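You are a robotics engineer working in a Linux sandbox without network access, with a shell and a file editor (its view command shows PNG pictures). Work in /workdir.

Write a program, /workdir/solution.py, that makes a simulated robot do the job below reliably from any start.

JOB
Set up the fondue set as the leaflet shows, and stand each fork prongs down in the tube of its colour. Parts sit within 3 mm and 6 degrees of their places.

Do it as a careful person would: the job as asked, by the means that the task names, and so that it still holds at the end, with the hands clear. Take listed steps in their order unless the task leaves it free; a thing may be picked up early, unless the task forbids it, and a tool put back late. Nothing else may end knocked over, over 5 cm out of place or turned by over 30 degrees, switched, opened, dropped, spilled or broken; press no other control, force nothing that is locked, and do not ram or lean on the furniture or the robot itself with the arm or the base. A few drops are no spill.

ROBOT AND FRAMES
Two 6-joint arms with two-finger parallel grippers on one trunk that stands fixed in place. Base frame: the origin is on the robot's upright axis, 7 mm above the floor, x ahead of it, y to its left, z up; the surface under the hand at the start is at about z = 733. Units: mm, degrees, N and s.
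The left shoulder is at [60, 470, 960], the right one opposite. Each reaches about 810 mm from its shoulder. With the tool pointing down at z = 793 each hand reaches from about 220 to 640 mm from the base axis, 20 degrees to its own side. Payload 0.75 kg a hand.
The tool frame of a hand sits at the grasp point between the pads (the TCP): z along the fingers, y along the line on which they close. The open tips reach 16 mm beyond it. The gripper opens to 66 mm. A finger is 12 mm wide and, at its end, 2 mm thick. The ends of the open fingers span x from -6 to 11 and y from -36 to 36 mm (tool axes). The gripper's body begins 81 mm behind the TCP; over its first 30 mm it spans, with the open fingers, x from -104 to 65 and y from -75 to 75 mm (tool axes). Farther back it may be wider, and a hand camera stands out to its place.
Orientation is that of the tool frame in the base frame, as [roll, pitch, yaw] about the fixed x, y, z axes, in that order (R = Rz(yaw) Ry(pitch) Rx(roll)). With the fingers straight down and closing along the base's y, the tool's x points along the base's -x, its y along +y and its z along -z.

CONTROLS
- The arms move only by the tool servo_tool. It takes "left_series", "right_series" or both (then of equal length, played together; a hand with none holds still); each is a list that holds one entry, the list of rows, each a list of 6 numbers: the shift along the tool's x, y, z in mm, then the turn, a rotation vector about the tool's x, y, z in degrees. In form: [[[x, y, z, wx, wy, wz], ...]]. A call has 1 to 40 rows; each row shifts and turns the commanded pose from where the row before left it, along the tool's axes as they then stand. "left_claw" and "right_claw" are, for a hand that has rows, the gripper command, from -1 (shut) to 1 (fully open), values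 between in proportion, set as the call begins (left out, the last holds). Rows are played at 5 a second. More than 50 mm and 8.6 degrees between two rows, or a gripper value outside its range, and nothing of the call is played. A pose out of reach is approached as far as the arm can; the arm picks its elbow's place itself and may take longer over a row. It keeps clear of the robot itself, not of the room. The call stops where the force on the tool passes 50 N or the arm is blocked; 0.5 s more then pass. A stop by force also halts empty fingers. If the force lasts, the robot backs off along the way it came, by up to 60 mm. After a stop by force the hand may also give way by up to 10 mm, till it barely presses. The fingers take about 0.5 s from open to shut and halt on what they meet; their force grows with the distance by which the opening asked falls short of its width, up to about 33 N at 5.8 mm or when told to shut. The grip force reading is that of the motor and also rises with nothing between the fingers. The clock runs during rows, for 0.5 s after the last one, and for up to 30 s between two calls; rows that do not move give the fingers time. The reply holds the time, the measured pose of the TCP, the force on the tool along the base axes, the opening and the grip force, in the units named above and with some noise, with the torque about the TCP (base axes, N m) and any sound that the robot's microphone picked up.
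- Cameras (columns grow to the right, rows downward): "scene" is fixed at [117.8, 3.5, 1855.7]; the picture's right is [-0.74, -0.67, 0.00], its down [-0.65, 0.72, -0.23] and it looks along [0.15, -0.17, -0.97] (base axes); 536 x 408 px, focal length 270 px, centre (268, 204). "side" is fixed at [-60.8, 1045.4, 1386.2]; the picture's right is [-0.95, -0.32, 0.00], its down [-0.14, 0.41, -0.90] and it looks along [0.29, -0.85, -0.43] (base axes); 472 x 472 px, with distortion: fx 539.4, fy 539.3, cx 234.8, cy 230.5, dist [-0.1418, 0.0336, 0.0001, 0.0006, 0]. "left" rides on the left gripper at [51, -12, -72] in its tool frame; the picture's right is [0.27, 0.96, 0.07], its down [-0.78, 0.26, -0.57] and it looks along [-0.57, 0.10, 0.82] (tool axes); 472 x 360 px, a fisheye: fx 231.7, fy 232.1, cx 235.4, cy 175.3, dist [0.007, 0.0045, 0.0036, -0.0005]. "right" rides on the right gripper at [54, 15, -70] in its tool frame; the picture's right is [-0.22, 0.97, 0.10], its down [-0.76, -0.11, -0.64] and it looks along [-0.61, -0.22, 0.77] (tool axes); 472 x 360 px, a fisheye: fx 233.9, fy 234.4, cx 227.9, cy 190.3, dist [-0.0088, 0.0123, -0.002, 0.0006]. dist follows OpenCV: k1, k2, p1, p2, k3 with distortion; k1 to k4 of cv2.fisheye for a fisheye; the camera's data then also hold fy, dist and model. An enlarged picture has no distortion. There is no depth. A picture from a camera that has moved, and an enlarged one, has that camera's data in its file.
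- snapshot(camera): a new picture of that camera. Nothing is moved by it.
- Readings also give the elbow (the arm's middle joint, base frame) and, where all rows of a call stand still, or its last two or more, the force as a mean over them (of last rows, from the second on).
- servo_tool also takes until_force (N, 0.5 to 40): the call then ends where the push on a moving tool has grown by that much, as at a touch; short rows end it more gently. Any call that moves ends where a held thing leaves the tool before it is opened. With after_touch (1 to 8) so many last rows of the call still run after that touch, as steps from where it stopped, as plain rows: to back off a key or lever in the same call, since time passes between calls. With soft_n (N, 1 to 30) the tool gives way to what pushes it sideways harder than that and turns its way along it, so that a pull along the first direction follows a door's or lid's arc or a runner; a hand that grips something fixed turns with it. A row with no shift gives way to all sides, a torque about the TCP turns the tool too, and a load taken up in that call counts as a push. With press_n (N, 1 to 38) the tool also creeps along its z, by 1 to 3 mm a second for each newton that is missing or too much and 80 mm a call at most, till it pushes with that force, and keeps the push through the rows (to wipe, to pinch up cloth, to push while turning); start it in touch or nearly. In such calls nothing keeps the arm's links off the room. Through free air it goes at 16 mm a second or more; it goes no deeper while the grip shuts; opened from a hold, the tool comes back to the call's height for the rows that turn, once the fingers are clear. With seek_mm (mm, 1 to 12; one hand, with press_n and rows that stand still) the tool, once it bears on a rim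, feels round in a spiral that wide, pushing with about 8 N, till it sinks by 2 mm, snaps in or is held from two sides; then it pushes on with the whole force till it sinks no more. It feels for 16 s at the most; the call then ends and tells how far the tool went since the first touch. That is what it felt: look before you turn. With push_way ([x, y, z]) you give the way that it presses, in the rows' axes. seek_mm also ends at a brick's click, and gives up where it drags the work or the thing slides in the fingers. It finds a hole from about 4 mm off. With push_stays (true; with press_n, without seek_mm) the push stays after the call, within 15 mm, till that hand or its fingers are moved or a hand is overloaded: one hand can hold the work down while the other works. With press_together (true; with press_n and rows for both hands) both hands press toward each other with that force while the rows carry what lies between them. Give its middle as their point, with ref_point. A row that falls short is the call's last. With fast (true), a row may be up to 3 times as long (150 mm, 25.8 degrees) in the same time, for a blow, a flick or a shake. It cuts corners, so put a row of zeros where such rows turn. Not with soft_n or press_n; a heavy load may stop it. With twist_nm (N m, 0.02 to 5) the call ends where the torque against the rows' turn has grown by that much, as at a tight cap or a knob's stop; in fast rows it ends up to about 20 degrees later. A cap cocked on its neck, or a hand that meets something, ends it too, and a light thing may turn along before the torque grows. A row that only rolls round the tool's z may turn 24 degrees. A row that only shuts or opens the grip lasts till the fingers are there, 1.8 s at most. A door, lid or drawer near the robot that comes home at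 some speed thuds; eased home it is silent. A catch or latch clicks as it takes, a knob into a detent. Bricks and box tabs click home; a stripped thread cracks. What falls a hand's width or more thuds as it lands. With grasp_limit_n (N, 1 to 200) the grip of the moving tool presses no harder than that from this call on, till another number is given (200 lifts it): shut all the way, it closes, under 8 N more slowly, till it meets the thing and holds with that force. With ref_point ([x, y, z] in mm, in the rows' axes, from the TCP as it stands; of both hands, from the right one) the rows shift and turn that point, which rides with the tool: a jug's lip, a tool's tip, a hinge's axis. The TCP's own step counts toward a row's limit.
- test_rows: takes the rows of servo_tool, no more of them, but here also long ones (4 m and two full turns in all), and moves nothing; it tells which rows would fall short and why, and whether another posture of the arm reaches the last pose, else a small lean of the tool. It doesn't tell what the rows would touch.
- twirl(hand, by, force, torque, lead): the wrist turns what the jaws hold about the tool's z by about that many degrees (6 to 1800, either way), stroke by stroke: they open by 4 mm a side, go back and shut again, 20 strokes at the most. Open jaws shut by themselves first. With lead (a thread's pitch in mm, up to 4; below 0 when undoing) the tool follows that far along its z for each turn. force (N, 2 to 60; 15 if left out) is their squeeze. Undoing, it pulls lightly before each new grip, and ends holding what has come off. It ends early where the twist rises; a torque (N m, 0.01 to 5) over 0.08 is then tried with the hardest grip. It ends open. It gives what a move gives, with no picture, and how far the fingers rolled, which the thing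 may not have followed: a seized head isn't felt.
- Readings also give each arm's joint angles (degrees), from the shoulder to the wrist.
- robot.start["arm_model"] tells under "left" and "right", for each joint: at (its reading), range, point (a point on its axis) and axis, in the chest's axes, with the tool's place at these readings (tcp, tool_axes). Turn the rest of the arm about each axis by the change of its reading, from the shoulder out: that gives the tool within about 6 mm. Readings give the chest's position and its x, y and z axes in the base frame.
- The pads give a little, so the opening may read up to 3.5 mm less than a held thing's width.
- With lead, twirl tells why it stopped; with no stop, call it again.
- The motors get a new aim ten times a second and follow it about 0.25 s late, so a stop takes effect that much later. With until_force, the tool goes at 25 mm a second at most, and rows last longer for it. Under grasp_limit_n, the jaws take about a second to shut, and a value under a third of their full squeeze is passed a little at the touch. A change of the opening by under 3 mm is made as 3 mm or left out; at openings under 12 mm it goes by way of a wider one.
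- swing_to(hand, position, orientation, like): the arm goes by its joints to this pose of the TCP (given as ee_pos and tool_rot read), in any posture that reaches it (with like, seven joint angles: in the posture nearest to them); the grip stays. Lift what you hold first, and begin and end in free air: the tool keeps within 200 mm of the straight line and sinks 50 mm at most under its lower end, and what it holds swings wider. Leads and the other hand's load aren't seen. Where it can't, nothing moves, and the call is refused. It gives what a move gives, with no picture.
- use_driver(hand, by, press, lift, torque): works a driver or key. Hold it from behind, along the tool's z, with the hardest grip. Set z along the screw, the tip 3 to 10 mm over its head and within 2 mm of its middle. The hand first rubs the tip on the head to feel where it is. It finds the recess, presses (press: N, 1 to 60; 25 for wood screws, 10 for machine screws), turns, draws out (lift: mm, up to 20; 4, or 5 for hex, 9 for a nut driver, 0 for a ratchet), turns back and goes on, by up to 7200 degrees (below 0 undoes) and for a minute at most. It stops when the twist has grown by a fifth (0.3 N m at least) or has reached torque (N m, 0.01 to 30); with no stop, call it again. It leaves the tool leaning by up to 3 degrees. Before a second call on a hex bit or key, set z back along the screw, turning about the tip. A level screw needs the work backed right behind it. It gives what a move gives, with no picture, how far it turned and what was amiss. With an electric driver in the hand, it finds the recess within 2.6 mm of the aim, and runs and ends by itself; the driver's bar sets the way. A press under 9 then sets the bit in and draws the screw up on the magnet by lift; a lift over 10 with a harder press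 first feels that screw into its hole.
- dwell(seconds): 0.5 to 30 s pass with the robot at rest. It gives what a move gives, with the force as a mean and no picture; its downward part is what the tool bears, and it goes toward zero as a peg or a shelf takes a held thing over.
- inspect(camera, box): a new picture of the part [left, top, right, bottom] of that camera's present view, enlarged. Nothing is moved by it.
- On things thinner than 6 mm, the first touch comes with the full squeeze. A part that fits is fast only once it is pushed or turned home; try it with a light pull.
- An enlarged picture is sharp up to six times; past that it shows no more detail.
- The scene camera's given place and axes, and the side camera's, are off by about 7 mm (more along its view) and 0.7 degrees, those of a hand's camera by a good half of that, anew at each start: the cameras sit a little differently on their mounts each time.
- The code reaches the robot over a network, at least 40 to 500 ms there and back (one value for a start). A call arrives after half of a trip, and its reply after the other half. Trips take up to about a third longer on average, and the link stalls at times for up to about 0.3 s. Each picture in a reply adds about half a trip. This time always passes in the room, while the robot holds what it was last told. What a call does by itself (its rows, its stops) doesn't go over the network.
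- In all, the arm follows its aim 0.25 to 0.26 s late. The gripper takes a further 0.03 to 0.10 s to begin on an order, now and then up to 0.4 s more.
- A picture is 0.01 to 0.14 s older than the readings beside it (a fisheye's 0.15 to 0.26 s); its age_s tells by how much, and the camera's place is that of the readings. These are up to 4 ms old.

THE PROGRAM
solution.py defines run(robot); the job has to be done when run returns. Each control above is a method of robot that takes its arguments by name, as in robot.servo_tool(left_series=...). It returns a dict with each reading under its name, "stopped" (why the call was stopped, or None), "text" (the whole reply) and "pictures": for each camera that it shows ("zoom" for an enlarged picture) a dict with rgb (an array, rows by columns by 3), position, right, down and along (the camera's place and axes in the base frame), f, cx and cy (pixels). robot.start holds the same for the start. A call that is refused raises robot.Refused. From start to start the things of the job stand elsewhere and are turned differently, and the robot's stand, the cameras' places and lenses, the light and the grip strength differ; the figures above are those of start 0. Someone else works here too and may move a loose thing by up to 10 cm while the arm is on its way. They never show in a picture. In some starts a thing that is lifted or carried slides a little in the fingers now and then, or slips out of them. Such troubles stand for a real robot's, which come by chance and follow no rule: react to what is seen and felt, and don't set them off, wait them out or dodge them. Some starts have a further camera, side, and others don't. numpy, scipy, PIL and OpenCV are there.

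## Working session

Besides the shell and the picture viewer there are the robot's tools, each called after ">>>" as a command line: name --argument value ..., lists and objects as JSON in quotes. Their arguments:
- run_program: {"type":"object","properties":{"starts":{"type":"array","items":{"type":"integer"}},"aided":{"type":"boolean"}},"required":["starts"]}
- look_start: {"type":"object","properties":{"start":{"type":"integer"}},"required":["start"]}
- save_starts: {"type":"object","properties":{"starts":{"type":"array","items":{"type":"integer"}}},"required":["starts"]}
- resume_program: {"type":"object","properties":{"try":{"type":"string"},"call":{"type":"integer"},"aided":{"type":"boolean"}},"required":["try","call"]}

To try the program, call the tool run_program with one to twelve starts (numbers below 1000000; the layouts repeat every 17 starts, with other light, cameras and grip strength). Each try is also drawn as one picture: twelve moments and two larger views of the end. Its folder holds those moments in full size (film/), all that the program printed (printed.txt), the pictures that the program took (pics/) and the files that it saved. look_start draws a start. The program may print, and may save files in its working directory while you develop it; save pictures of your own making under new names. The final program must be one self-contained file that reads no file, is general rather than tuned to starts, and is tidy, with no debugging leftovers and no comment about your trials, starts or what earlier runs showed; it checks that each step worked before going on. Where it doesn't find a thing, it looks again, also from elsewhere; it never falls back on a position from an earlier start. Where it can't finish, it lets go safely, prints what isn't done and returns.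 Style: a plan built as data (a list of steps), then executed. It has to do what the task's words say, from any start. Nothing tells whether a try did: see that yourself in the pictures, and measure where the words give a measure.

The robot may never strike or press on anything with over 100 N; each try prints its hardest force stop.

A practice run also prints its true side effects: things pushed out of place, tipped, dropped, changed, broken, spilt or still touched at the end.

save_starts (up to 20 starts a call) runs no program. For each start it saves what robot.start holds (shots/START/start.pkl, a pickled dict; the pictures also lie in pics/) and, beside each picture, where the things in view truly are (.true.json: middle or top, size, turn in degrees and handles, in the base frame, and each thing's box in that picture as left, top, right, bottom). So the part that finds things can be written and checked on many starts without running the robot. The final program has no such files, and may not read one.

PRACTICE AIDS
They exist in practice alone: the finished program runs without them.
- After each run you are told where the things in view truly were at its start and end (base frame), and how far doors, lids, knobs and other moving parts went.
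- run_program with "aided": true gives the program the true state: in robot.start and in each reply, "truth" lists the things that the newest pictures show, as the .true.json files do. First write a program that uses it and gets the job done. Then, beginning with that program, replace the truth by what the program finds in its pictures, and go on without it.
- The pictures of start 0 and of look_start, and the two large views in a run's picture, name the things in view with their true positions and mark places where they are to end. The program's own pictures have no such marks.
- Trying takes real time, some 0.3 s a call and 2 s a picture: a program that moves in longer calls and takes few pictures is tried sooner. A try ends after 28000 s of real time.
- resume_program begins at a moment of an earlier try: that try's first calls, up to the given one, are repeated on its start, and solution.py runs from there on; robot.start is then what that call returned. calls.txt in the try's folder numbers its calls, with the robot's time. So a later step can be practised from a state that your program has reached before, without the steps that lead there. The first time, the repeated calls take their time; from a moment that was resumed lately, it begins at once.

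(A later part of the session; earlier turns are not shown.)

>>> run_program --starts '[13,1]' --aided true

```text
start 13: the program crashed; ended at 0 s after 0 calls; force stops 0; side effects: none; picture: runs/003_start13/film.png
truly, at the start (base frame, mm): slate slab middle [582.0, -120.0, 777.0], turned -106.0 degrees; burner cup middle [412.0, -115.0, 745.0], turned 169.0 degrees; fuel paste tin middle [368.0, -243.0, 748.0], turned -42.0 degrees; burner cover middle [393.0, 47.0, 741.0], turned -18.0 degrees; stove leg middle [395.0, -330.0, 783.0], turned 54.0 degrees; stove leg middle [396.0, -372.0, 783.0], turned -57.0 degrees; stove leg middle [397.0, -414.0, 783.0], turned -91.0 degrees; iron ring middle [646.0, 162.0, 748.0], turned -82.0 degrees; small caquelon middle [557.0, -469.0, 767.0], turned 16.0 degrees; long fork middle [406.0, 301.0, 740.0], turned -105.0 degrees; long fork middle [529.0, 265.0, 740.0], turned 86.0 degrees; long fork middle [473.0, 239.0, 740.0], turned 77.0 degrees; long fork middle [362.0, 266.0, 740.0], turned -94.0 degrees; leg block middle [396.0, -372.0, 746.0], turned -89.0 degrees; wooden rest middle [644.0, 161.0, 740.0], turned -93.0 degrees
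truly, at the end (base frame, mm): slate slab middle [582.0, -120.0, 777.0], turned -106.0 degrees; burner cup middle [412.0, -115.0, 745.0], turned 169.0 degrees; fuel paste tin middle [368.0, -243.0, 748.0], turned -42.0 degrees; burner cover middle [393.0, 47.0, 741.0], turned -18.0 degrees; stove leg middle [395.0, -330.0, 783.0], turned 54.0 degrees; stove leg middle [396.0, -372.0, 783.0], turned -57.0 degrees; stove leg middle [397.0, -414.0, 783.0], turned -91.0 degrees; iron ring middle [646.0, 162.0, 748.0], turned -82.0 degrees; small caquelon middle [557.0, -469.0, 767.0], turned 16.0 degrees; long fork middle [406.0, 301.0, 740.0], turned -105.0 degrees; long fork middle [529.0, 265.0, 740.0], turned 86.0 degrees; long fork middle [473.0, 239.0, 740.0], turned 77.0 degrees; long fork middle [362.0, 266.0, 740.0], turned -94.0 degrees; leg block middle [396.0, -372.0, 746.0], turned -89.0 degrees; wooden rest middle [644.0, 161.0, 740.0], turned -93.0 degrees
Traceback (most recent call last):
  File "solution.py", line 4, in run
    t=[t for t in robot.start['truth'] if t['name']=='leaflet'][0]
      ~~~~~~~~~~~~~~~~~~~~~~~~~~~~~~~~~~~~~~~~~~~~~~~~~~~~~~~~~^^^
IndexError: list index out of range

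start 1: the program crashed; ended at 0 s after 0 calls; force stops 0; side effects: none; picture: runs/003_start1/film.png
truly, at the start (base frame, mm): slate slab middle [549.0, -80.0, 782.0], turned -78.0 degrees; burner cup middle [376.0, -150.0, 749.0], turned 120.0 degrees; fuel paste tin middle [356.0, -282.0, 752.0], turned 31.0 degrees; burner cover middle [338.0, -12.0, 746.0], turned -145.0 degrees; stove leg middle [388.0, -404.0, 788.0], turned 178.0 degrees; stove leg middle [376.0, -445.0, 788.0], turned -36.0 degrees; stove leg middle [364.0, -485.0, 788.0], turned 86.0 degrees; iron ring middle [573.0, 199.0, 753.0], turned 104.0 degrees; small caquelon middle [590.0, -385.0, 772.0], turned -138.0 degrees; long fork middle [286.0, 196.0, 744.0], turned 98.0 degrees; long fork middle [441.0, 258.0, 744.0], turned -76.0 degrees; long fork middle [324.0, 271.0, 744.0], turned -81.0 degrees; long fork middle [373.0, 223.0, 744.0], turned 89.0 degrees; leg block middle [376.0, -445.0, 751.0], turned -106.0 degrees; wooden rest middle [576.0, 196.0, 744.0], turned -86.0 degrees
truly, at the end (base frame, mm): slate slab middle [549.0, -80.0, 782.0], turned -78.0 degrees; burner cup middle [376.0, -150.0, 749.0], turned 120.0 degrees; fuel paste tin middle [356.0, -282.0, 752.0], turned 31.0 degrees; burner cover middle [338.0, -12.0, 746.0], turned -145.0 degrees; stove leg middle [388.0, -404.0, 788.0], turned 178.0 degrees; stove leg middle [376.0, -445.0, 788.0], turned -36.0 degrees; stove leg middle [364.0, -485.0, 788.0], turned 86.0 degrees; iron ring middle [573.0, 199.0, 753.0], turned 104.0 degrees; small caquelon middle [590.0, -385.0, 772.0], turned -138.0 degrees; long fork middle [286.0, 196.0, 744.0], turned 98.0 degrees; long fork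 middle [441.0, 258.0, 744.0], turned -76.0 degrees; long fork middle [324.0, 271.0, 744.0], turned -81.0 degrees; long fork middle [373.0, 223.0, 744.0], turned 89.0 degrees; leg block middle [376.0, -445.0, 751.0], turned -106.0 degrees; wooden rest middle [576.0, 196.0, 744.0], turned -86.0 degrees
Traceback (most recent call last):
  File "solution.py", line 4, in run
    t=[t for t in robot.start['truth'] if t['name']=='leaflet'][0]
      ~~~~~~~~~~~~~~~~~~~~~~~~~~~~~~~~~~~~~~~~~~~~~~~~~~~~~~~~~^^^
IndexError: list index out of range
```

```bash
cd /workdir; cat > solution.py <<'EOF'
import numpy as np, json
def run(robot):
    for y in (10,45,80):
        for x in (205,250,295):
            robot.inspect(camera='scene', box=[x,y,x+84,y+64])
EOF
```

```text
(no output)
```

>>> run_program --starts '[13]' --aided true

```text
start 13: the program ran to its end; ended at 1 s after 9 calls; force stops 0; side effects: none; picture: runs/004_start13/film.png
truly, at the start (base frame, mm): slate slab middle [582.0, -120.0, 777.0], turned -106.0 degrees; burner cup middle [412.0, -115.0, 745.0], turned 169.0 degrees; fuel paste tin middle [368.0, -243.0, 748.0], turned -42.0 degrees; burner cover middle [393.0, 47.0, 741.0], turned -18.0 degrees; stove leg middle [395.0, -330.0, 783.0], turned 54.0 degrees; stove leg middle [396.0, -372.0, 783.0], turned -57.0 degrees; stove leg middle [397.0, -414.0, 783.0], turned -91.0 degrees; iron ring middle [646.0, 162.0, 748.0], turned -82.0 degrees; small caquelon middle [557.0, -469.0, 767.0], turned 16.0 degrees; long fork middle [406.0, 301.0, 740.0], turned -105.0 degrees; long fork middle [529.0, 265.0, 740.0], turned 86.0 degrees; long fork middle [473.0, 239.0, 740.0], turned 77.0 degrees; long fork middle [362.0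, 266.0, 740.0], turned -94.0 degrees; leg block middle [396.0, -372.0, 746.0], turned -89.0 degrees; wooden rest middle [644.0, 161.0, 740.0], turned -93.0 degrees
truly, at the end (base frame, mm): slate slab middle [582.0, -120.0, 777.0], turned -106.0 degrees; burner cup middle [412.0, -115.0, 745.0], turned 169.0 degrees; fuel paste tin middle [368.0, -243.0, 748.0], turned -42.0 degrees; burner cover middle [393.0, 47.0, 741.0], turned -18.0 degrees; stove leg middle [395.0, -330.0, 783.0], turned 54.0 degrees; stove leg middle [396.0, -372.0, 783.0], turned -57.0 degrees; stove leg middle [397.0, -414.0, 783.0], turned -91.0 degrees; iron ring middle [646.0, 162.0, 748.0], turned -82.0 degrees; small caquelon middle [557.0, -469.0, 767.0], turned 16.0 degrees; long fork middle [406.0, 301.0, 740.0], turned -105.0 degrees; long fork middle [529.0, 265.0, 740.0], turned 86.0 degrees; long fork middle [473.0, 239.0, 740.0], turned 77.0 degrees; long fork middle [362.0, 266.0, 740.0], turned -94.0 degrees; leg block middle [396.0, -372.0, 746.0], turned -89.0 degrees; wooden rest middle [644.0, 161.0, 740.0], turned -93.0 degrees
```

```bash
cd /workdir; cat > leaf.py <<'EOF'
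import cv2,json,numpy as np,glob
base=json.load(open('runs/004_start13/pics/000_scene.json'))
S=6.4
W=np.zeros((int(160*S),int(200*S),3),np.float32); C=np.zeros(W.shape[:2],np.float32)
for f in sorted(glob.glob('runs/004_start13/pics/*_zoom.png')):
    j=json.load(open(f[:-3]+'json')); im=cv2.imread(f).astype(np.float32)
    k=base['f']/j['f']*S
    M=np.array([[k,0,(base['cx']-195)*S-k*j['cx']],[0,k,base['cy']*S-k*j['cy']]])
    W+=cv2.warpAffine(im,M,W.shape[1::-1]); C+=cv2.warpAffine(np.ones(im.shape[:2],np.float32),M,W.shape[1::-1])
W=(W/np.maximum(C,1e-3)[...,None]).clip(0,255).astype(np.uint8)
src=(np.array([[216,4],[378,44],[347,137],[208,103]],np.float32)-[195,0])*S
H=cv2.getPerspectiveTransform(src.astype(np.float32),np.array([[0,0],[1680,0],[1680,1190],[0,1190]],np.float32))
cv2.imwrite('v/leaf.png',cv2.warpPerspective(W,H,(1680,1190),flags=cv2.INTER_CUBIC))
EOF
python3 leaf.py
```

```text
(no output)
```

View /workdir/v/leaf.png

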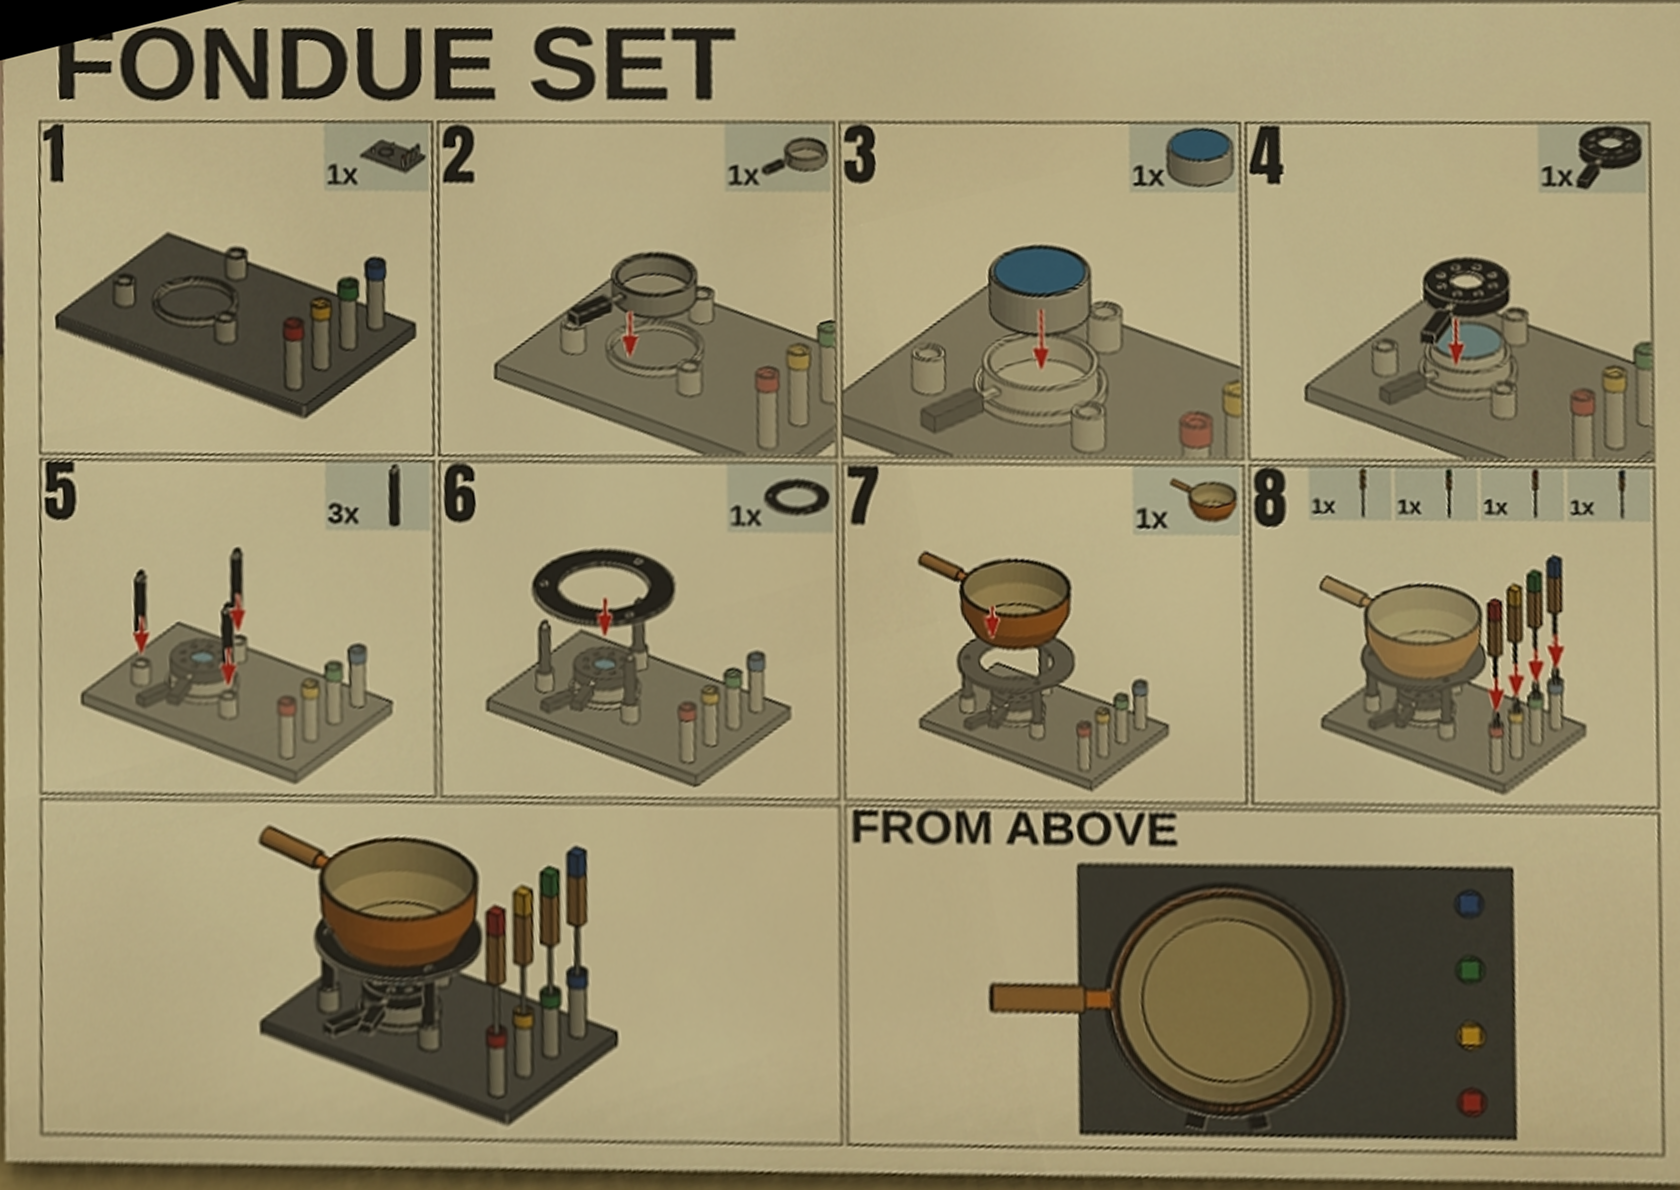

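```bash
cd /workdir; cat > truth.py <<'EOF'
import json,glob,numpy as np
def things(s):
    T={}
    for f in sorted(glob.glob(f'shots/{s}/pics/*.true.json')):
        for t in json.load(open(f))['things']: T.setdefault((t['name'],tuple(t['centre'])),t)
    return list(T.values())
if __name__=='__main__':
    L=np.array([60,470]);R=np.array([60,-470]); n=lambda a:int(np.linalg.norm(a))
    for s in range(17):
        T={t['name']:t for t in things(s)}
        c=np.array(T['slate slab']['centre'][:2]);a=np.radians(T['slate slab']['yaw']);M=np.array([[np.cos(a),-np.sin(a)],[np.sin(a),np.cos(a)]])
        seat=c+M@[-45,0]; tubes=[c+M@[110,y] for y in(-63,63)]
        g=lambda k:np.array(T[k]['centre'][:2])
        print(s,'yaw',T['slate slab']['yaw'],'seat L/R',n(seat-L),n(seat-R),'tubes L',[n(t-L) for t in tubes],'R',[n(t-R) for t in tubes],'ring',n(g('iron ring')-L),n(g('iron ring')-R),'pot R',n(g('small caquelon')-R),'cup',n(g('burner cup')-L),n(g('burner cup')-R),'cover',n(g('burner cover')-L),n(g('burner cover')-R),'legs',n(g('leg block')-R))
EOF
python3 truth.py
cat > solution.py <<'EOF'
import numpy as np, json, os, time
def run(robot):
    print(os.getcwd(), os.listdir('.'))
    def show(tag,r):
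        print(tag, r['clock'], r['right_ee_pos'], r['right_tool_rot'], r['right_joint angles'], r['right_wrist_force'], r['stopped'], list(r['pictures']))
    show('start',robot.start)
    t=time.time()
    for i in range(3):
        r=robot.servo_tool(right_series=[[[0]*6]]); show('zero',r)
    print(time.time()-t); print(r['text'])
    r=robot.servo_tool(right_series=[[[0,0,20,0,0,0]]*4]); show('down80',r)
    r=robot.dwell(seconds=1); show('dwell',r)
    for i in range(8):
        r=robot.servo_tool(right_series=[[[0,0,-1.5,0,0,0]]]); show('up1.5',r)
    for i in range(8):
        r=robot.servo_tool(right_series=[[[0,1.5,0,0,0,0]]]); show('y1.5',r)
    for i in range(8):
        r=robot.servo_tool(right_series=[[[0,-1.5,0,0,0,0]]]); show('y-1.5',r)
    for i in range(8):
        r=robot.servo_tool(right_series=[[[-1.5,0,0,0,0,0]]]); show('x1.5',r)
    for i in range(8):
        r=robot.servo_tool(right_series=[[[1.5,0,0,0,0,0]]]); show('x-1.5',r)
    print(time.time()-t)
    r=robot.test_rows(right_series=[[[-300,0,0,0,0,0]]]); print(r.keys()); print(r['text'])
    r=robot.swing_to(hand='right',position=[450,-250,950],orientation=[180,-30,210]); show('swing',r); print(r['text'])
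    r=robot.servo_tool(right_series=[[[0]*6]]); show('zero',r)
    r=robot.snapshot(camera='right'); print(r['text'])
    print(time.time()-t)
    open('out.txt','w').write('x')
EOF
```

```text
0 yaw 60.0 seat L/R 755 482 tubes L [753, 633] R [649, 611] ring 481 782 pot R 425 cup 627 381 cover 485 547 legs 183
1 yaw -78.0 seat L/R 697 646 tubes L [807, 862] R [524, 645] ring 580 843 pot R 536 cup 695 449 cover 556 535 legs 316
2 yaw -77.0 seat L/R 708 650 tubes L [820, 874] R [532, 654] ring 569 802 pot R 590 cup 676 433 cover 513 595 legs 365
3 yaw 177.0 seat L/R 774 651 tubes L [622, 722] R [587, 493] ring 533 858 pot R 475 cup 582 470 cover 478 603 legs 253
4 yaw -113.0 seat L/R 791 562 tubes L [831, 929] R [400, 489] ring 617 765 pot R 443 cup 717 388 cover 568 535 legs 232
5 yaw -85.0 seat L/R 700 621 tubes L [800, 863] R [486, 601] ring 558 858 pot R 477 cup 630 423 cover 501 577 legs 283
6 yaw -83.0 seat L/R 662 683 tubes L [756, 823] R [544, 656] ring 590 895 pot R 586 cup 620 480 cover 449 621 legs 408
7 yaw -107.0 seat L/R 830 684 tubes L [864, 965] R [530, 629] ring 677 857 pot R 535 cup 734 505 cover 612 600 legs 364
8 yaw -84.0 seat L/R 696 659 tubes L [792, 858] R [524, 639] ring 560 857 pot R 544 cup 592 487 cover 534 605 legs 282
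9 yaw -38.0 seat L/R 746 552 tubes L [913, 884] R [555, 665] ring 650 747 pot R 493 cup 707 389 cover 562 513 legs 229
10 yaw -91.0 seat L/R 757 662 tubes L [836, 914] R [524, 637] ring 660 819 pot R 657 cup 688 424 cover 581 532 legs 408
11 yaw -89.0 seat L/R 740 695 tubes L [818, 896] R [556, 669] ring 535 869 pot R 530 cup 740 472 cover 600 529 legs 337
12 yaw -89.0 seat L/R 759 664 tubes L [842, 917] R [530, 645] ring 578 794 pot R 509 cup 680 453 cover 555 555 legs 305
13 yaw -106.0 seat L/R 764 663 tubes L [803, 901] R [504, 597] ring 662 861 pot R 497 cup 682 499 cover 538 614 legs 350
14 yaw -168.0 seat L/R 733 672 tubes L [603, 720] R [577, 506] ring 530 782 pot R 551 cup 883 596 cover 504 531 legs 328
15 yaw -91.0 seat L/R 682 683 tubes L [756, 836] R [534, 639] ring 541 915 pot R 557 cup 431 675 cover 604 575 legs 358
16 yaw -108.0 seat L/R 749 633 tubes L [789, 886] R [471, 559] ring 630 851 pot R 500 cup 657 466 cover 541 594 legs 276
```

>>> run_program --starts '[0]'

```text
start 0: the program ran to its end; ended at 48 s after 49 calls; force stops 0; side effects: none; picture: runs/005_start0/film.png
truly, at the start (base frame, mm): slate slab middle [468.0, -141.0, 777.0], turned 60.0 degrees; burner cup middle [236.0, -132.0, 744.0], turned -96.0 degrees; fuel paste tin middle [240.0, -341.0, 747.0], turned -70.0 degrees; burner cover middle [274.0, 34.0, 741.0], turned 176.0 degrees; stove leg middle [264.0, -453.0, 783.0], turned -74.0 degrees; stove leg middle [243.0, -489.0, 783.0], turned 43.0 degrees; stove leg middle [221.0, -526.0, 783.0], turned 84.0 degrees; iron ring middle [460.0, 202.0, 748.0], turned 83.0 degrees; small caquelon middle [485.0, -463.0, 767.0], turned -136.0 degrees; long fork middle [279.0, 237.0, 739.0], turned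 -88.0 degrees; long fork middle [228.0, 217.0, 739.0], turned -88.0 degrees; long fork middle [347.0, 163.0, 739.0], turned -92.0 degrees; long fork middle [312.0, 220.0, 739.0], turned -95.0 degrees; wooden rest middle [464.0, 201.0, 739.0], turned -112.0 degrees; leg block middle [243.0, -489.0, 746.0], turned -120.0 degrees; leaflet middle [758.0, -66.0, 866.0], turned -94.0 degrees
truly, at the end (base frame, mm): slate slab middle [468.0, -141.0, 777.0], turned 60.0 degrees; burner cup middle [236.0, -132.0, 744.0], turned -96.0 degrees; fuel paste tin middle [240.0, -341.0, 747.0], turned -70.0 degrees; burner cover middle [274.0, 34.0, 741.0], turned 176.0 degrees; stove leg middle [264.0, -453.0, 783.0], turned -74.0 degrees; stove leg middle [243.0, -489.0, 783.0], turned 43.0 degrees; stove leg middle [221.0, -526.0, 783.0], turned 84.0 degrees; iron ring middle [460.0, 202.0, 748.0], turned 83.0 degrees; small caquelon middle [485.0, -463.0, 767.0], turned -136.0 degrees; long fork middle [279.0, 237.0, 739.0], turned -88.0 degrees; long fork middle [228.0, 217.0, 739.0], turned -88.0 degrees; long fork middle [347.0, 163.0, 739.0], turned -92.0 degrees; long fork middle [312.0, 220.0, 739.0], turned -95.0 degrees; wooden rest middle [464.0, 201.0, 739.0], turned -112.0 degrees; leg block middle [243.0, -489.0, 746.0], turned -120.0 degrees; leaflet middle [758.0, -66.0, 866.0], turned -94.0 degrees
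0, 0.0, 89.9, 0.0, 74.7, 22.0] [-15.8, -6.1, -4.6] None []
x1.5 36.1 [455.7, -309.6, 950.2] [-179.8, -0.5, -179.9] [22.1, 16.1, 0.0, 89.8, 0.0, 74.8, 21.9] [-16.5, -4.9, -4.4] None []
x1.5 37.1 [457.4, -309.2, 950.3] [-179.8, -0.5, -179.9] [22.0, 16.4, 0.0, 89.2, 0.0, 75.0, 21.9] [-15.6, -6.4, -4.0] None []
x-1.5 38.1 [457.3, -309.3, 950.3] [-179.8, -0.6, -179.9] [22.0, 16.4, 0.0, 89.2, 0.0, 75.0, 21.9] [-10.0, -3.8, -2.8] None []
x-1.5 39.1 [457.3, -309.2, 950.3] [-179.8, -0.6, -179.9] [22.0, 16.4, 0.0, 89.2, 0.0, 75.1, 21.9] [4.3, 1.5, 3.4] None []
x-1.5 40.0 [456.1, -309.7, 948.9] [-179.7, -0.9, -179.9] [22.0, 16.4, 0.0, 89.5, 0.0, 75.1, 21.9] [11.0, 3.4, 3.5] None []
x-1.5 41.0 [455.4, -309.6, 948.2] [-179.6, -1.0, -179.9] [22.1, 16.4, 0.0, 89.6, 0.0, 75.1, 21.9] [11.8, 3.5, 3.1] None []
x-1.5 41.9 [453.4, -310.3, 945.6] [-179.5, -1.3, -179.9] [22.1, 16.4, 0.0, 90.1, 0.0, 74.8, 21.9] [12.9, 5.2, 3.2] None []
x-1.5 42.9 [451.9, -310.5, 943.6] [-179.4, -1.6, -179.9] [22.2, 16.5, 0.0, 90.5, 0.0, 74.8, 22.0] [14.4, 6.8, 2.3] None []
x-1.5 43.9 [451.1, -310.7, 942.6] [-179.3, -1.7, -179.9] [22.2, 16.5, 0.0, 90.7, 0.0, 74.7, 22.0] [14.9, 6.6, 1.3] None []
x-1.5 44.8 [449.4, -310.9, 942.0] [-179.3, -1.8, -179.9] [22.2, 16.3, 0.0, 91.1, 0.0, 74.6, 22.1] [16.7, 5.8, 0.8] None []
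20.464196920394897
dict_keys(['stopped', 'text', 'right hand would fall short', 'pictures'])
right hand would fall short: row 1 (row 1: the arm is stretched; short by 137.0 mm and 0.0 degrees; no clear posture reaches the last pose from here)
swing 46.9 [449.0, -251.5, 944.0] [-179.9, -30.9, -150.3] [29.5, 43.4, 0.0, 50.7, -0.2, 116.8, -0.4] [-23.1, -13.4, -4.9] None []
clock: 46.9
left_ee_pos: [388.6, 153.0, 981.9]
left_tool_rot: [179.5, -0.7, 179.9]
left_wrist_force: [4.9, -4.9, 3.0]
left_moment: [0.31, 0.17, -0.01]
left_opening: 66.0
left_grip_force: 0.1
left_joint angles: [43.9, 20.8, 0.0, 76.4, 0.1, 83.7, 43.8]
left_elbow: [176.9, 357.9, 1218.9]
right_ee_pos: [449.0, -251.5, 944.0]
right_tool_rot: [-179.9, -30.9, -150.3]
right_wrist_force: [-23.1, -13.4, -4.9]
right_moment: [0.22, -0.18, -0.02]
right_opening: 66.0
right_grip_force: 0.1
right_joint angles: [29.5, 43.4, 0.0, 50.7, -0.2, 116.8, -0.4]
right_elbow: [277.0, -347.2, 1136.8]
chest position: [0.0, 0.1, 960.1]
chest axes: [[1.0, 0.0, 0.0], [0.0, 1.0, 0.0], [0.0, 0.0, 1.0]]
zero 47.9 [449.0, -251.5, 944.0] [-179.9, -31.0, -150.3] [29.5, 43.5, 0.0, 50.6, -0.3, 116.9, -0.4] [-19.2, -11.4, -3.6] None []
taken
22.721368074417114
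```

```bash
cd /workdir; head -75 runs/005_start0/printed.txt | cut -c1-200; ls runs/005_start0
```

```text
/workdir/runs/005_start0 ['.link', 'solution.py', 'printed.txt', 'pics']
start 0.0 [448.3, -309.6, 1016.1] [-179.7, -0.8, -179.9] [22.4, 12.7, 0.0, 81.8, 0.0, 86.4, 22.3] [1.2, 1.2, 0.8] None ['scene', 'right', 'left', 'side']
zero 0.9 [448.3, -309.6, 1016.1] [-179.7, -0.8, -179.9] [22.4, 12.7, 0.0, 81.8, 0.0, 86.4, 22.3] [-3.5, -1.9, -2.5] None []
zero 1.9 [448.3, -309.6, 1016.1] [-179.7, -0.8, -179.9] [22.4, 12.7, 0.0, 81.8, 0.0, 86.4, 22.3] [-3.2, -3.0, -2.7] None []
zero 2.8 [448.3, -309.6, 1016.1] [-179.7, -0.8, -179.9] [22.4, 12.7, 0.0, 81.8, 0.0, 86.4, 22.3] [-2.7, -2.5, -1.7] None []
1.1586887836456299
clock: 2.8
left_ee_pos: [388.6, 153.0, 982.0]
left_tool_rot: [179.5, -0.7, 179.9]
left_wrist_force: [4.9, -3.8, 3.1]
left_mean force: [4.73, -4.9, 3.07]
left_moment: [0.28, 0.17, 0.03]
left_opening: 66.0
left_grip_force: 0.1
left_joint angles: [43.9, 20.8, 0.0, 76.4, 0.1, 83.7, 43.8]
left_elbow: [177.1, 356.9, 1219.0]
right_ee_pos: [448.3, -309.6, 1016.1]
right_tool_rot: [-179.7, -0.8, -179.9]
right_wrist_force: [-2.7, -2.5, -1.7]
right_mean force: [-3.95, -2.15, -2.05]
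right_moment: [0.18, -0.12, 0.01]
right_opening: 66.0
right_grip_force: 0.1
right_joint angles: [22.4, 12.7, 0.0, 81.8, 0.0, 86.4, 22.3]
right_elbow: [175.1, -422.8, 1240.1]
right joints allow a turn about the tool's z of: [150.0, -190.0]
chest position: [0.0, 0.1, 960.1]
chest axes: [[1.0, 0.0, 0.0], [0.0, 1.0, 0.0], [0.0, 0.0, 1.0]]
down80 4.4 [448.2, -309.3, 944.1] [180.0, 0.0, -179.9] [22.5, 14.8, 0.0, 92.8, 0.0, 72.5, 22.3] [3.6, 2.0, 5.6] None []
dwell 6.1 [448.2, -309.3, 943.6] [180.0, 0.0, -179.9] [22.5, 14.9, 0.0, 92.8, 0.0, 72.4, 22.3] [4.2, 1.2, 6.5] None []
up1.5 7.1 [448.1, -309.4, 943.6] [180.0, 0.0, -179.9] [22.5, 14.9, 0.0, 92.8, 0.0, 72.4, 22.3] [-4.8, -2.3, 1.3] None []
up1.5 8.1 [447.6, -309.7, 943.6] [-179.9, -0.2, -179.9] [22.5, 14.9, 0.0, 92.8, 0.0, 72.6, 22.3] [-5.8, -2.6, -0.5] None []
up1.5 9.0 [446.4, -310.3, 943.6] [-179.8, -0.5, -179.9] [22.5, 14.9, 0.0, 92.8, 0.0, 72.9, 22.3] [-12.4, -5.6, -2.5] None []
up1.5 10.0 [445.9, -310.3, 944.2] [-179.7, -0.7, -179.9] [22.5, 14.9, 0.0, 92.7, 0.0, 73.2, 22.3] [-13.8, -5.0, -3.6] None []
up1.5 10.9 [445.8, -310.3, 944.3] [-179.7, -0.8, -179.9] [22.5, 14.9, 0.0, 92.7, 0.0, 73.3, 22.3] [-10.4, -4.4, -3.8] None []
up1.5 11.9 [445.4, -310.5, 944.5] [-179.6, -0.9, -179.9] [22.5, 14.9, 0.0, 92.7, 0.0, 73.5, 22.3] [-10.2, -5.3, -4.6] None []
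up1.5 12.9 [445.3, -310.6, 945.5] [-179.6, -1.0, -179.9] [22.5, 14.9, 0.0, 92.4, 0.0, 73.8, 22.3] [-11.1, -5.0, -4.4] None []
up1.5 13.8 [445.2, -310.7, 946.5] [-179.5, -1.1, -179.9] [22.5, 14.9, 0.0, 92.3, 0.0, 74.1, 22.3] [-10.5, -4.3, -5.9] None []
y1.5 14.8 [445.4, -309.2, 948.0] [-179.6, -1.1, -179.9] [22.6, 14.9, 0.0, 92.0, 0.0, 74.3, 22.5] [-10.9, -5.3, -6.0] None []
y1.5 15.8 [445.5, -307.8, 948.9] [-179.6, -1.0, -179.9] [22.8, 14.9, 0.0, 91.8, 0.0, 74.4, 22.7] [-12.4, -5.7, -4.5] None []
y1.5 16.8 [445.5, -306.8, 949.3] [-179.6, -0.9, -180.0] [23.0, 14.9, 0.0, 91.7, 0.0, 74.4, 22.9] [-12.4, -5.2, -4.5] None []
y1.5 17.7 [446.1, -304.1, 950.7] [-179.7, -0.6, -179.9] [23.3, 14.9, 0.0, 91.4, 0.0, 74.4, 23.2] [-13.1, -7.5, -3.6] None []
y1.5 18.7 [446.2, -302.7, 950.8] [-179.7, -0.6, -179.9] [23.4, 15.0, 0.0, 91.2, 0.0, 74.4, 23.3] [-13.7, -7.3, -4.6] None []
y1.5 19.7 [445.9, -302.1, 950.7] [-179.7, -0.6, -179.9] [23.5, 15.0, 0.0, 91.2, 0.0, 74.4, 23.4] [-14.0, -6.5, -4.9] None []
y1.5 20.6 [445.8, -299.9, 950.8] [-179.7, -0.6, -179.9] [23.8, 15.1, 0.0, 91.1, 0.0, 74.5, 23.7] [-15.8, -7.4, -4.7] None []
y1.5 21.6 [446.0, -298.6, 950.6] [-179.7, -0.6, -179.9] [23.9, 15.3, 0.0, 90.9, 0.0, 74.5, 23.8] [-14.2, -7.2, -4.9] None []
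y-1.5 22.6 [445.8, -298.7, 950.6] [-179.7, -0.6, -179.9] [23.9, 15.3, 0.0, 90.8, 0.0, 74.6, 23.8] [-9.0, -3.5, -2.8] None []
y-1.5 23.6 [445.8, -298.8, 950.6] [-179.7, -0.6, -179.9] [23.9, 15.3, 0.0, 90.8, 0.0, 74.6, 23.8] [-0.3, 1.6, 2.3] None []
y-1.5 24.5 [446.8, -300.5, 950.5] [-179.7, -0.6, -179.9] [23.7, 15.3, 0.0, 90.8, 0.0, 74.6, 23.6] [-1.0, 0.3, 1.7] None []
y-1.5 25.5 [447.0, -301.0, 950.6] [-179.7, -0.6, -179.9] [23.6, 15.3, 0.0, 90.8, 0.0, 74.6, 23.5] [2.2, 2.3, 2.4] None []
y-1.5 26.4 [447.3, -303.0, 949.9] [-179.7, -0.7, -180.0] [23.3, 15.3, 0.0, 91.0, 0.0, 74.6, 23.2] [8.2, 4.2, 4.6] None []
y-1.5 27.4 [447.6, -303.8, 949.9] [-179.7, -0.7, -180.0] [23.2, 15.3, 0.0, 91.0, 0.0, 74.6, 23.1] [7.3, 3.5, 3.3] None []
y-1.5 28.3 [447.9, -306.1, 949.5] [-179.7, -0.8, 180.0] [22.9, 15.3, 0.0, 91.1, 0.0, 74.6, 22.8] [9.7, 4.3, 4.3] None []
y-1.5 29.2 [448.2, -306.5, 949.4] [-179.7, -0.8, 180.0] [22.9, 15.3, 0.0, 91.1, 0.0, 74.5, 22.8] [7.9, 4.5, 4.5] None []
x1.5 30.2 [448.7, -307.7, 949.6] [-179.7, -0.8, 180.0] [22.7, 15.3, 0.0, 91.1, 0.0, 74.5, 22.6] [6.0, 2.9, 4.4] None []
x1.5 31.1 [449.4, -308.3, 949.5] [-179.7, -0.7, -179.9] [22.5, 15.3, 0.0, 91.1, 0.0, 74.4, 22.4] [-1.6, -0.4, -0.2] None []
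x1.5 32.1 [449.7, -309.0, 949.3] [-179.7, -0.7, -179.9] [22.5, 15.3, 0.0, 91.1, 0.0, 74.4, 22.3] [-7.8, -2.7, -2.0] None []
x1.5 33.1 [451.2, -309.5, 950.2] [-179.8, -0.6, -179.9] [22.3, 15.4, 0.0, 90.8, 0.0, 74.5, 22.2] [-15.5, -5.9, -3.9] None []
x1.5 34.2 [452.5, -309.7, 950.1] [-179.8, -0.6, -179.9] [22.2, 15.6, 0.0, 90.5, 0.0, 74.6, 22.1] [-15.8, -6.5, -3.5] None []
x1.5 35.2 [454.9, -309.5, 950.1] [-179.8, -0.6, -179.9] [22.1, 16.0, 0.0, 89.9, 0.0, 74.7, 22.0] [-15.8, -6.1, -4.6] None []
x1.5 36.1 [455.7, -309.6, 950.2] [-179.8, -0.5, -179.9] [22.1, 16.1, 0.0, 89.8, 0.0, 74.8, 21.9] [-16.5, -4.9, -4.4] None []
x1.5 37.1 [457.4, -309.2, 950.3] [-179.8, -0.5, -179.9] [22.0, 16.4, 0.0, 89.2, 0.0, 75.0, 21.9] [-15.6, -6.4, -4.0] None []
x-1.5 38.1 [457.3, -309.3, 950.3] [-179.8, -0.6, -179.9] [22.0, 16.4, 0.0, 89.2, 0.0, 75.0, 21.9] [-10.0, -3.8, -2.8] None []
x-1.5 39.1 [457.3, -309.2, 950.3] [-179.8, -0.6, -179.9] [22.0, 16.4, 0.0, 89.2, 0.0, 75.1, 21.9] [4.3, 1.5, 3.4] None []
x-1.5 40.0 [456.1, -309.7, 948.9] [-179.7, -0.9, -179.9] [22.0, 16.4, 0.0, 89.5, 0.0, 75.1, 21.9] [11.0, 3.4, 3.5] None []
x-1.5 41.0 [455.4, -309.6, 948.2] [-179.6, -1.0, -179.9] [22.1, 16.4, 0.0, 89.6, 0.0, 75.1, 21.9] [11.8, 3.5, 3.1] None []
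x-1.5 41.9 [453.4, -310.3, 945.6] [-179.5, -1.3, -179.9] [22.1, 16.4, 0.0, 90.1, 0.0, 74.8, 21.9] [12.9, 5.2, 3.2] None []
x-1.5 42.9 [451.9, -310.5, 943.6] [-179.4, -1.6, -179.9] [22.2, 16.5, 0.0, 90.5, 0.0, 74.8, 22.0] [14.4, 6.8, 2.3] None []
x-1.5 43.9 [451.1, -310.7, 942.6] [-179.3, -1.7, -179.9] [22.2, 16.5, 0.0, 90.7, 0.0, 74.7, 22.0] [14.9, 6.6, 1.3] None []
x-1.5 44.8 [449.4, -310.9, 942.0] [-179.3, -1.8, -179.9] [22.2, 16.3, 0.0, 91.1, 0.0, 74.6, 22.1] [16.7, 5.8, 0.8] None []
20.464196920394897
dict_keys(['stopped', 'text', 'right hand would fall short', 'pictures'])
right hand would fall short: row 1 (row 1: the arm is stretched; short by 137.0 mm and 0.0 degrees; no clear posture reaches the last pose from here)
swing 46.9 [449.0, -251.5, 944.0] [-179.9, -30.9, -150.3] [29.5, 43.4, 0.0, 50.7, -0.2, 116.8, -0.4] [-23.1, -13.4, -4.9] None []
clock: 46.9
calls.txt
film
film.png
out.txt
pics
printed.txt
solution.py
```

```bash
mkdir -p /workdir/src; cd /workdir; cat > src/a_geo.py <<'EOF'
import itertools
import math

import cv2
import numpy as np
from scipy.spatial.transform import Rotation

# ---------------------------------------------------------------------------
# Poses: 4 x 4 matrices, millimetres and degrees
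# ---------------------------------------------------------------------------

UP = np.array([0.0, 0.0, 1.0])


def pose(position=(0, 0, 0), rotation=None):
    result = np.eye(4)
    result[:3, 3] = position
    if rotation is not None:
        result[:3, :3] = rotation
    return result


def turn(axis, degrees):
    """A rotation about the x (0), y (1) or z (2) axis, as a pose."""
    c, s = math.cos(math.radians(degrees)), math.sin(math.radians(degrees))
    i, j = (axis + 1) % 3, (axis + 2) % 3
    result = np.eye(4)
    result[i, i], result[i, j], result[j, i], result[j, j] = c, -s, s, c
    return result


def shift(x=0.0, y=0.0, z=0.0):
    return pose((x, y, z))


def flat(x, y, z, yaw):
    return shift(x, y, z) @ turn(2, yaw)


def inverse(t):
    return pose(-t[:3, :3].T @ t[:3, 3], t[:3, :3].T)


def apply(t, points):
    return np.asarray(points, float) @ t[:3, :3].T + t[:3, 3]


def from_rotvec(degrees):
    return cv2.Rodrigues(np.radians(np.asarray(degrees, float)))[0]


def to_rotvec(rotation):
    return np.degrees(Rotation.from_matrix(rotation[:3, :3]).as_rotvec())


def step(vector):
    """The pose given by a shift and a rotation vector."""
    return pose(vector[:3], from_rotvec(vector[3:]))


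def unstep(t):
    return np.r_[t[:3, 3], to_rotvec(t)]


def yaw_of(t):
    return math.degrees(math.atan2(t[1, 0], t[0, 0]))


def tilt_of(t):
    return math.degrees(math.acos(np.clip(t[2, 2], -1, 1)))


def wrap(degrees, period=360.0):
    return (degrees + period / 2) % period - period / 2


def unit(vectors):
    vectors = np.asarray(vectors, float)
    return vectors / np.maximum(np.linalg.norm(vectors, axis=-1, keepdims=True), 1e-9)


def norm(vector):
    return float(np.linalg.norm(vector))


def blend(a, b, share):
    """The pose that lies this share of the straight way from a to b."""
    rotation = a[:3, :3] @ from_rotvec(share * to_rotvec(a[:3, :3].T @ b[:3, :3]))
    return pose(a[:3, 3] + share * (b[:3, 3] - a[:3, 3]), rotation)


def gap(a, b):
    """Distance and angle between two poses."""
    return norm(a[:3, 3] - b[:3, 3]), norm(to_rotvec(a[:3, :3].T @ b[:3, :3]))
EOF
cat > exp1.py <<'EOF'
import pickle
UPPER, UPPER_BEND, FORE, HAND = 305.8, 11.27, 300.0, 199.7
LIM = np.array([[-175,175],[-104,70],[2,178],[-175,175],[-105,126],[-175,175.]])
def shoulder(side): return np.array([60., 470. if side=='left' else -470., 960.])
def signs(side): return np.array([-1,1,1,-1,1,-1.]) if side=='left' else np.ones(6)
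def fk(q, side):
    t = pose(shoulder(side)) @ turn(2,q[0]) @ turn(1,q[1]+UPPER_BEND) @ shift(z=UPPER) @ turn(1,q[2]-UPPER_BEND) @ shift(z=FORE)
    return t @ turn(2,q[3]) @ turn(1,q[4]) @ turn(2,q[5]) @ shift(z=HAND)
def ik(t, side):
    w = t[:3,3]-HAND*t[:3,2]-shoulder(side)
    q0 = math.degrees(math.atan2(w[1],w[0])); r=math.hypot(w[0],w[1]); d=math.hypot(r,w[2])
    c=(d*d-UPPER**2-FORE**2)/(2*UPPER*FORE)
    if abs(c)>0.985: return None
    e=math.acos(c)
    q1=math.degrees(math.atan2(r,w[2])-math.atan2(FORE*math.sin(e),UPPER+FORE*c))-UPPER_BEND; q2=math.degrees(e)+UPPER_BEND
    m=(turn(2,q0)@turn(1,q1+q2))[:3,:3].T@t[:3,:3]
    q=np.array([q0,q1,q2,math.degrees(math.atan2(m[1,2],m[0,2])),math.degrees(math.acos(np.clip(m[2,2],-1,1))),math.degrees(math.atan2(m[2,1],-m[2,0]))])
    if np.any(q<LIM[:,0]+3) or np.any(q>LIM[:,1]-3): return None
    return q
def rpy(t): return Rotation.from_matrix(t[:3,:3]).as_euler('xyz',degrees=True).tolist()
def read(r,side): return pose(r[side+'_ee_pos'],Rotation.from_euler('xyz',r[side+'_tool_rot'],degrees=True).as_matrix())
def joints(r,side): return np.delete(r[side+'_joint angles'],2)*signs(side)
def campose(p): return pose(p['position'],np.c_[p['right'],p['down'],p['along']])
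def swing(robot,side,t):
    q=ik(t,side)
    return robot.swing_to(hand=side,position=t[:3,3].tolist(),orientation=rpy(t),like=np.insert(q*signs(side),2,0).tolist())
def fish(p,T,X):
    d=apply(inverse(T),X); th=np.arctan2(np.hypot(d[:,0],d[:,1]),d[:,2]); k=p['dist']
    td=th*(1+k[0]*th**2+k[1]*th**4+k[2]*th**6+k[3]*th**8)
    return unit(d[:,:2])*td[:,None]*[p['f'],p['fy']]+[p['cx'],p['cy']]
def run(robot):
    st=robot.start; log=[]
    T={t['name']:t for t in st['truth']}
    rng=np.random.default_rng(1)
    for side in('left','right'):
        print(side, gap(fk(joints(st,side),side),read(st,side)), ik(read(st,side),side), joints(st,side))
    cam={s:inverse(read(st,s))@campose(st['pictures'][s]) for s in('left','right')}
    def park(side):
        s=1 if side=='left' else -1
        return swing(robot,side,flat(230,s*680,1080,s*50)@turn(1,180))
    park('left'); park('right')
    def zoom(camera,box,tag,r=None):
        z=robot.inspect(camera=camera,box=[float(b) for b in box])
        log.append(dict(tag=tag,camera=camera,box=box,pic=z['pictures']['zoom'],read=r and {k:v for k,v in r.items() if k not in('pictures','text')}))
    sc=st['pictures']['scene']
    for name,t in T.items():
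        if name in('leaflet','stove leg','wooden rest'): continue
        d=apply(inverse(campose(sc)),t['centre']); u=d[:2]/d[2]*sc['f']+[sc['cx'],sc['cy']]; w=max(46,(max(t['size'])*0.6+20)*sc['f']/d[2])
        zoom('scene',[max(0,u[0]-w),max(0,u[1]-w*.76),min(536,u[0]+w),min(408,u[1]+w*.76)],name)
    for side,name,n,dist,half in [('right','slate slab',16,300,105),('left','slate slab',6,330,100),('right','burner cup',3,190,80),('right','fuel paste tin',3,200,55),('right','leg block',3,230,80),('right','small caquelon',4,260,100),('left','burner cover',3,190,80),('left','iron ring',3,240,90),('left','long fork',3,230,100)]:
        c=np.array(T[name]['centre'],float); k=0; tries=0
        if name=='slate slab': c[2]-=20
        while k<n and tries<20000:
            tries+=1
            az=math.degrees(math.atan2(*(c-shoulder(side))[1::-1]))+rng.uniform(-90,90)
            tool=turn(2,az)@turn(1,180-rng.uniform(-15,55))@turn(2,rng.uniform(-25,25))
            ray=unit(apply(pose(rotation=tool[:3,:3]),[-0.25,0,1]))
            tool[:3,3]=c-ray*dist*rng.uniform(.9,1.15)-tool[:3,:3]@cam[side][:3,3]
            q=ik(tool,side)
            body=apply(tool,[[x,y,z] for x in(-104,65) for y in(-75,75) for z in(-81,-111)]+[[0,0,16]])
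            if q is None or body[:,2].min()<860 or abs(q[3])>70 or q[4]<20 or body[:,0].max()>640 or q[2]>140: continue
            try: r=swing(robot,side,tool)
            except robot.Refused as e: print('refused',e); continue
            k+=1
            r=robot.dwell(seconds=0.5); r['cmd']=tool
            u=fish(st['pictures'][side],read(r,side)@cam[side],c[None])[0]
            u=np.clip(u,half,[472-half,360-half])
            zoom(side,[u[0]-half,u[1]-half,u[0]+half,u[1]+half],name,r)
        if name in('slate slab','small caquelon'): park(side)
    pickle.dump(dict(start={k:v for k,v in st.items()},log=log),open('log.pkl','wb'))
EOF
cat src/a_geo.py exp1.py > solution.py
```

```text
(no output)
```

>>> run_program --starts '[13,4]' --aided true

```text
start 13: the program ran to its end; ended at 156 s after 145 calls; force stops 0; side effects: none; picture: runs/006_start13/film.png
truly, at the start (base frame, mm): slate slab middle [582.0, -120.0, 777.0], turned -106.0 degrees; burner cup middle [412.0, -115.0, 745.0], turned 169.0 degrees; fuel paste tin middle [368.0, -243.0, 748.0], turned -42.0 degrees; burner cover middle [393.0, 47.0, 741.0], turned -18.0 degrees; stove leg middle [395.0, -330.0, 783.0], turned 54.0 degrees; stove leg middle [396.0, -372.0, 783.0], turned -57.0 degrees; stove leg middle [397.0, -414.0, 783.0], turned -91.0 degrees; iron ring middle [646.0, 162.0, 748.0], turned -82.0 degrees; small caquelon middle [557.0, -469.0, 767.0], turned 16.0 degrees; long fork middle [406.0, 301.0, 740.0], turned -105.0 degrees; long fork middle [529.0, 265.0, 740.0], turned 86.0 degrees; long fork middle [473.0, 239.0, 740.0], turned 77.0 degrees; long fork middle [362.0, 266.0, 740.0], turned -94.0 degrees; leg block middle [396.0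, -372.0, 746.0], turned -89.0 degrees; wooden rest middle [644.0, 161.0, 740.0], turned -93.0 degrees
truly, at the end (base frame, mm): slate slab middle [582.0, -120.0, 777.0], turned -106.0 degrees; burner cup middle [412.0, -115.0, 745.0], turned 169.0 degrees; fuel paste tin middle [368.0, -243.0, 748.0], turned -42.0 degrees; burner cover middle [393.0, 47.0, 741.0], turned -18.0 degrees; stove leg middle [395.0, -330.0, 783.0], turned 54.0 degrees; stove leg middle [396.0, -372.0, 783.0], turned -57.0 degrees; stove leg middle [397.0, -414.0, 783.0], turned -91.0 degrees; iron ring middle [646.0, 162.0, 748.0], turned -82.0 degrees; small caquelon middle [557.0, -469.0, 767.0], turned 16.0 degrees; long fork middle [406.0, 301.0, 740.0], turned -105.0 degrees; long fork middle [529.0, 265.0, 740.0], turned 86.0 degrees; long fork middle [473.0, 239.0, 740.0], turned 77.0 degrees; long fork middle [362.0, 266.0, 740.0], turned -94.0 degrees; wooden rest middle [644.0, 161.0, 740.0], turned -93.0 degrees
left (0.4404400318793055, 0.039265845621017814) [-40.96854022   8.98728902  81.85384255   0.1252336   89.92978259
 -40.96691818] [-40.9   9.   81.8   0.1  90.  -40.9]
right (0.35387501017539436, 0.09441500799296945) [ 5.25378493e+01  1.98820448e+01  7.01406258e+01 -4.87128614e-02
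  9.06967885e+01  5.24354683e+01] [52.5 20.  70.   0.  90.8 52.4]

start 4: the program ran to its end; ended at 152 s after 145 calls; force stops 0; side effects: none; picture: runs/006_start4/film.png
truly, at the start (base frame, mm): slate slab middle [515.0, -206.0, 775.0], turned -113.0 degrees; burner cup middle [333.0, -193.0, 742.0], turned 149.0 degrees; fuel paste tin middle [317.0, -329.0, 745.0], turned 64.0 degrees; burner cover middle [349.0, -19.0, 739.0], turned -15.0 degrees; stove leg middle [300.0, -448.0, 781.0], turned -49.0 degrees; stove leg middle [292.0, -489.0, 781.0], turned -78.0 degrees; stove leg middle [285.0, -531.0, 781.0], turned -134.0 degrees; iron ring middle [561.0, 109.0, 746.0], turned 67.0 degrees; small caquelon middle [488.0, -586.0, 765.0], turned 29.0 degrees; long fork middle [483.0, 188.0, 737.0], turned -111.0 degrees; long fork middle [442.0, 163.0, 737.0], turned -110.0 degrees; long fork middle [382.0, 157.0, 737.0], turned -104.0 degrees; long fork middle [331.0, 144.0, 737.0], turned -100.0 degrees; leg block middle [292.0, -489.0, 744.0], turned -100.0 degrees; wooden rest middle [562.0, 105.0, 737.0], turned -124.0 degrees; leaflet middle [805.0, -291.0, 864.0], turned -102.0 degrees
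truly, at the end (base frame, mm): slate slab middle [515.0, -206.0, 775.0], turned -113.0 degrees; burner cup middle [333.0, -193.0, 742.0], turned 149.0 degrees; fuel paste tin middle [317.0, -329.0, 745.0], turned 64.0 degrees; burner cover middle [349.0, -19.0, 739.0], turned -15.0 degrees; stove leg middle [300.0, -448.0, 781.0], turned -49.0 degrees; stove leg middle [292.0, -489.0, 781.0], turned -78.0 degrees; stove leg middle [285.0, -531.0, 781.0], turned -134.0 degrees; iron ring middle [561.0, 109.0, 746.0], turned 67.0 degrees; small caquelon middle [488.0, -586.0, 765.0], turned 29.0 degrees; long fork middle [483.0, 188.0, 737.0], turned -111.0 degrees; long fork middle [442.0, 163.0, 737.0], turned -110.0 degrees; long fork middle [382.0, 157.0, 737.0], turned -104.0 degrees; long fork middle [331.0, 144.0, 737.0], turned -100.0 degrees; wooden rest middle [562.0, 105.0, 737.0], turned -124.0 degrees; leg block middle [292.0, -489.0, 744.0], turned -100.0 degrees
left (0.4219340387992366, 0.060850137525282864) [-5.39650634e+01  2.70923015e+01  6.10358739e+01  9.00224092e-03
  9.27320029e+01 -5.38616474e+01] [-54.   27.1  61.   -0.   92.7 -53.9]
right (0.7602243179023663, 0.11551042897092031) [12.57782506 11.00358084 83.20420373 -0.19473322 86.75773435 12.58733531] [12.6 11.1 83.2 -0.2 86.7 12.5]
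```

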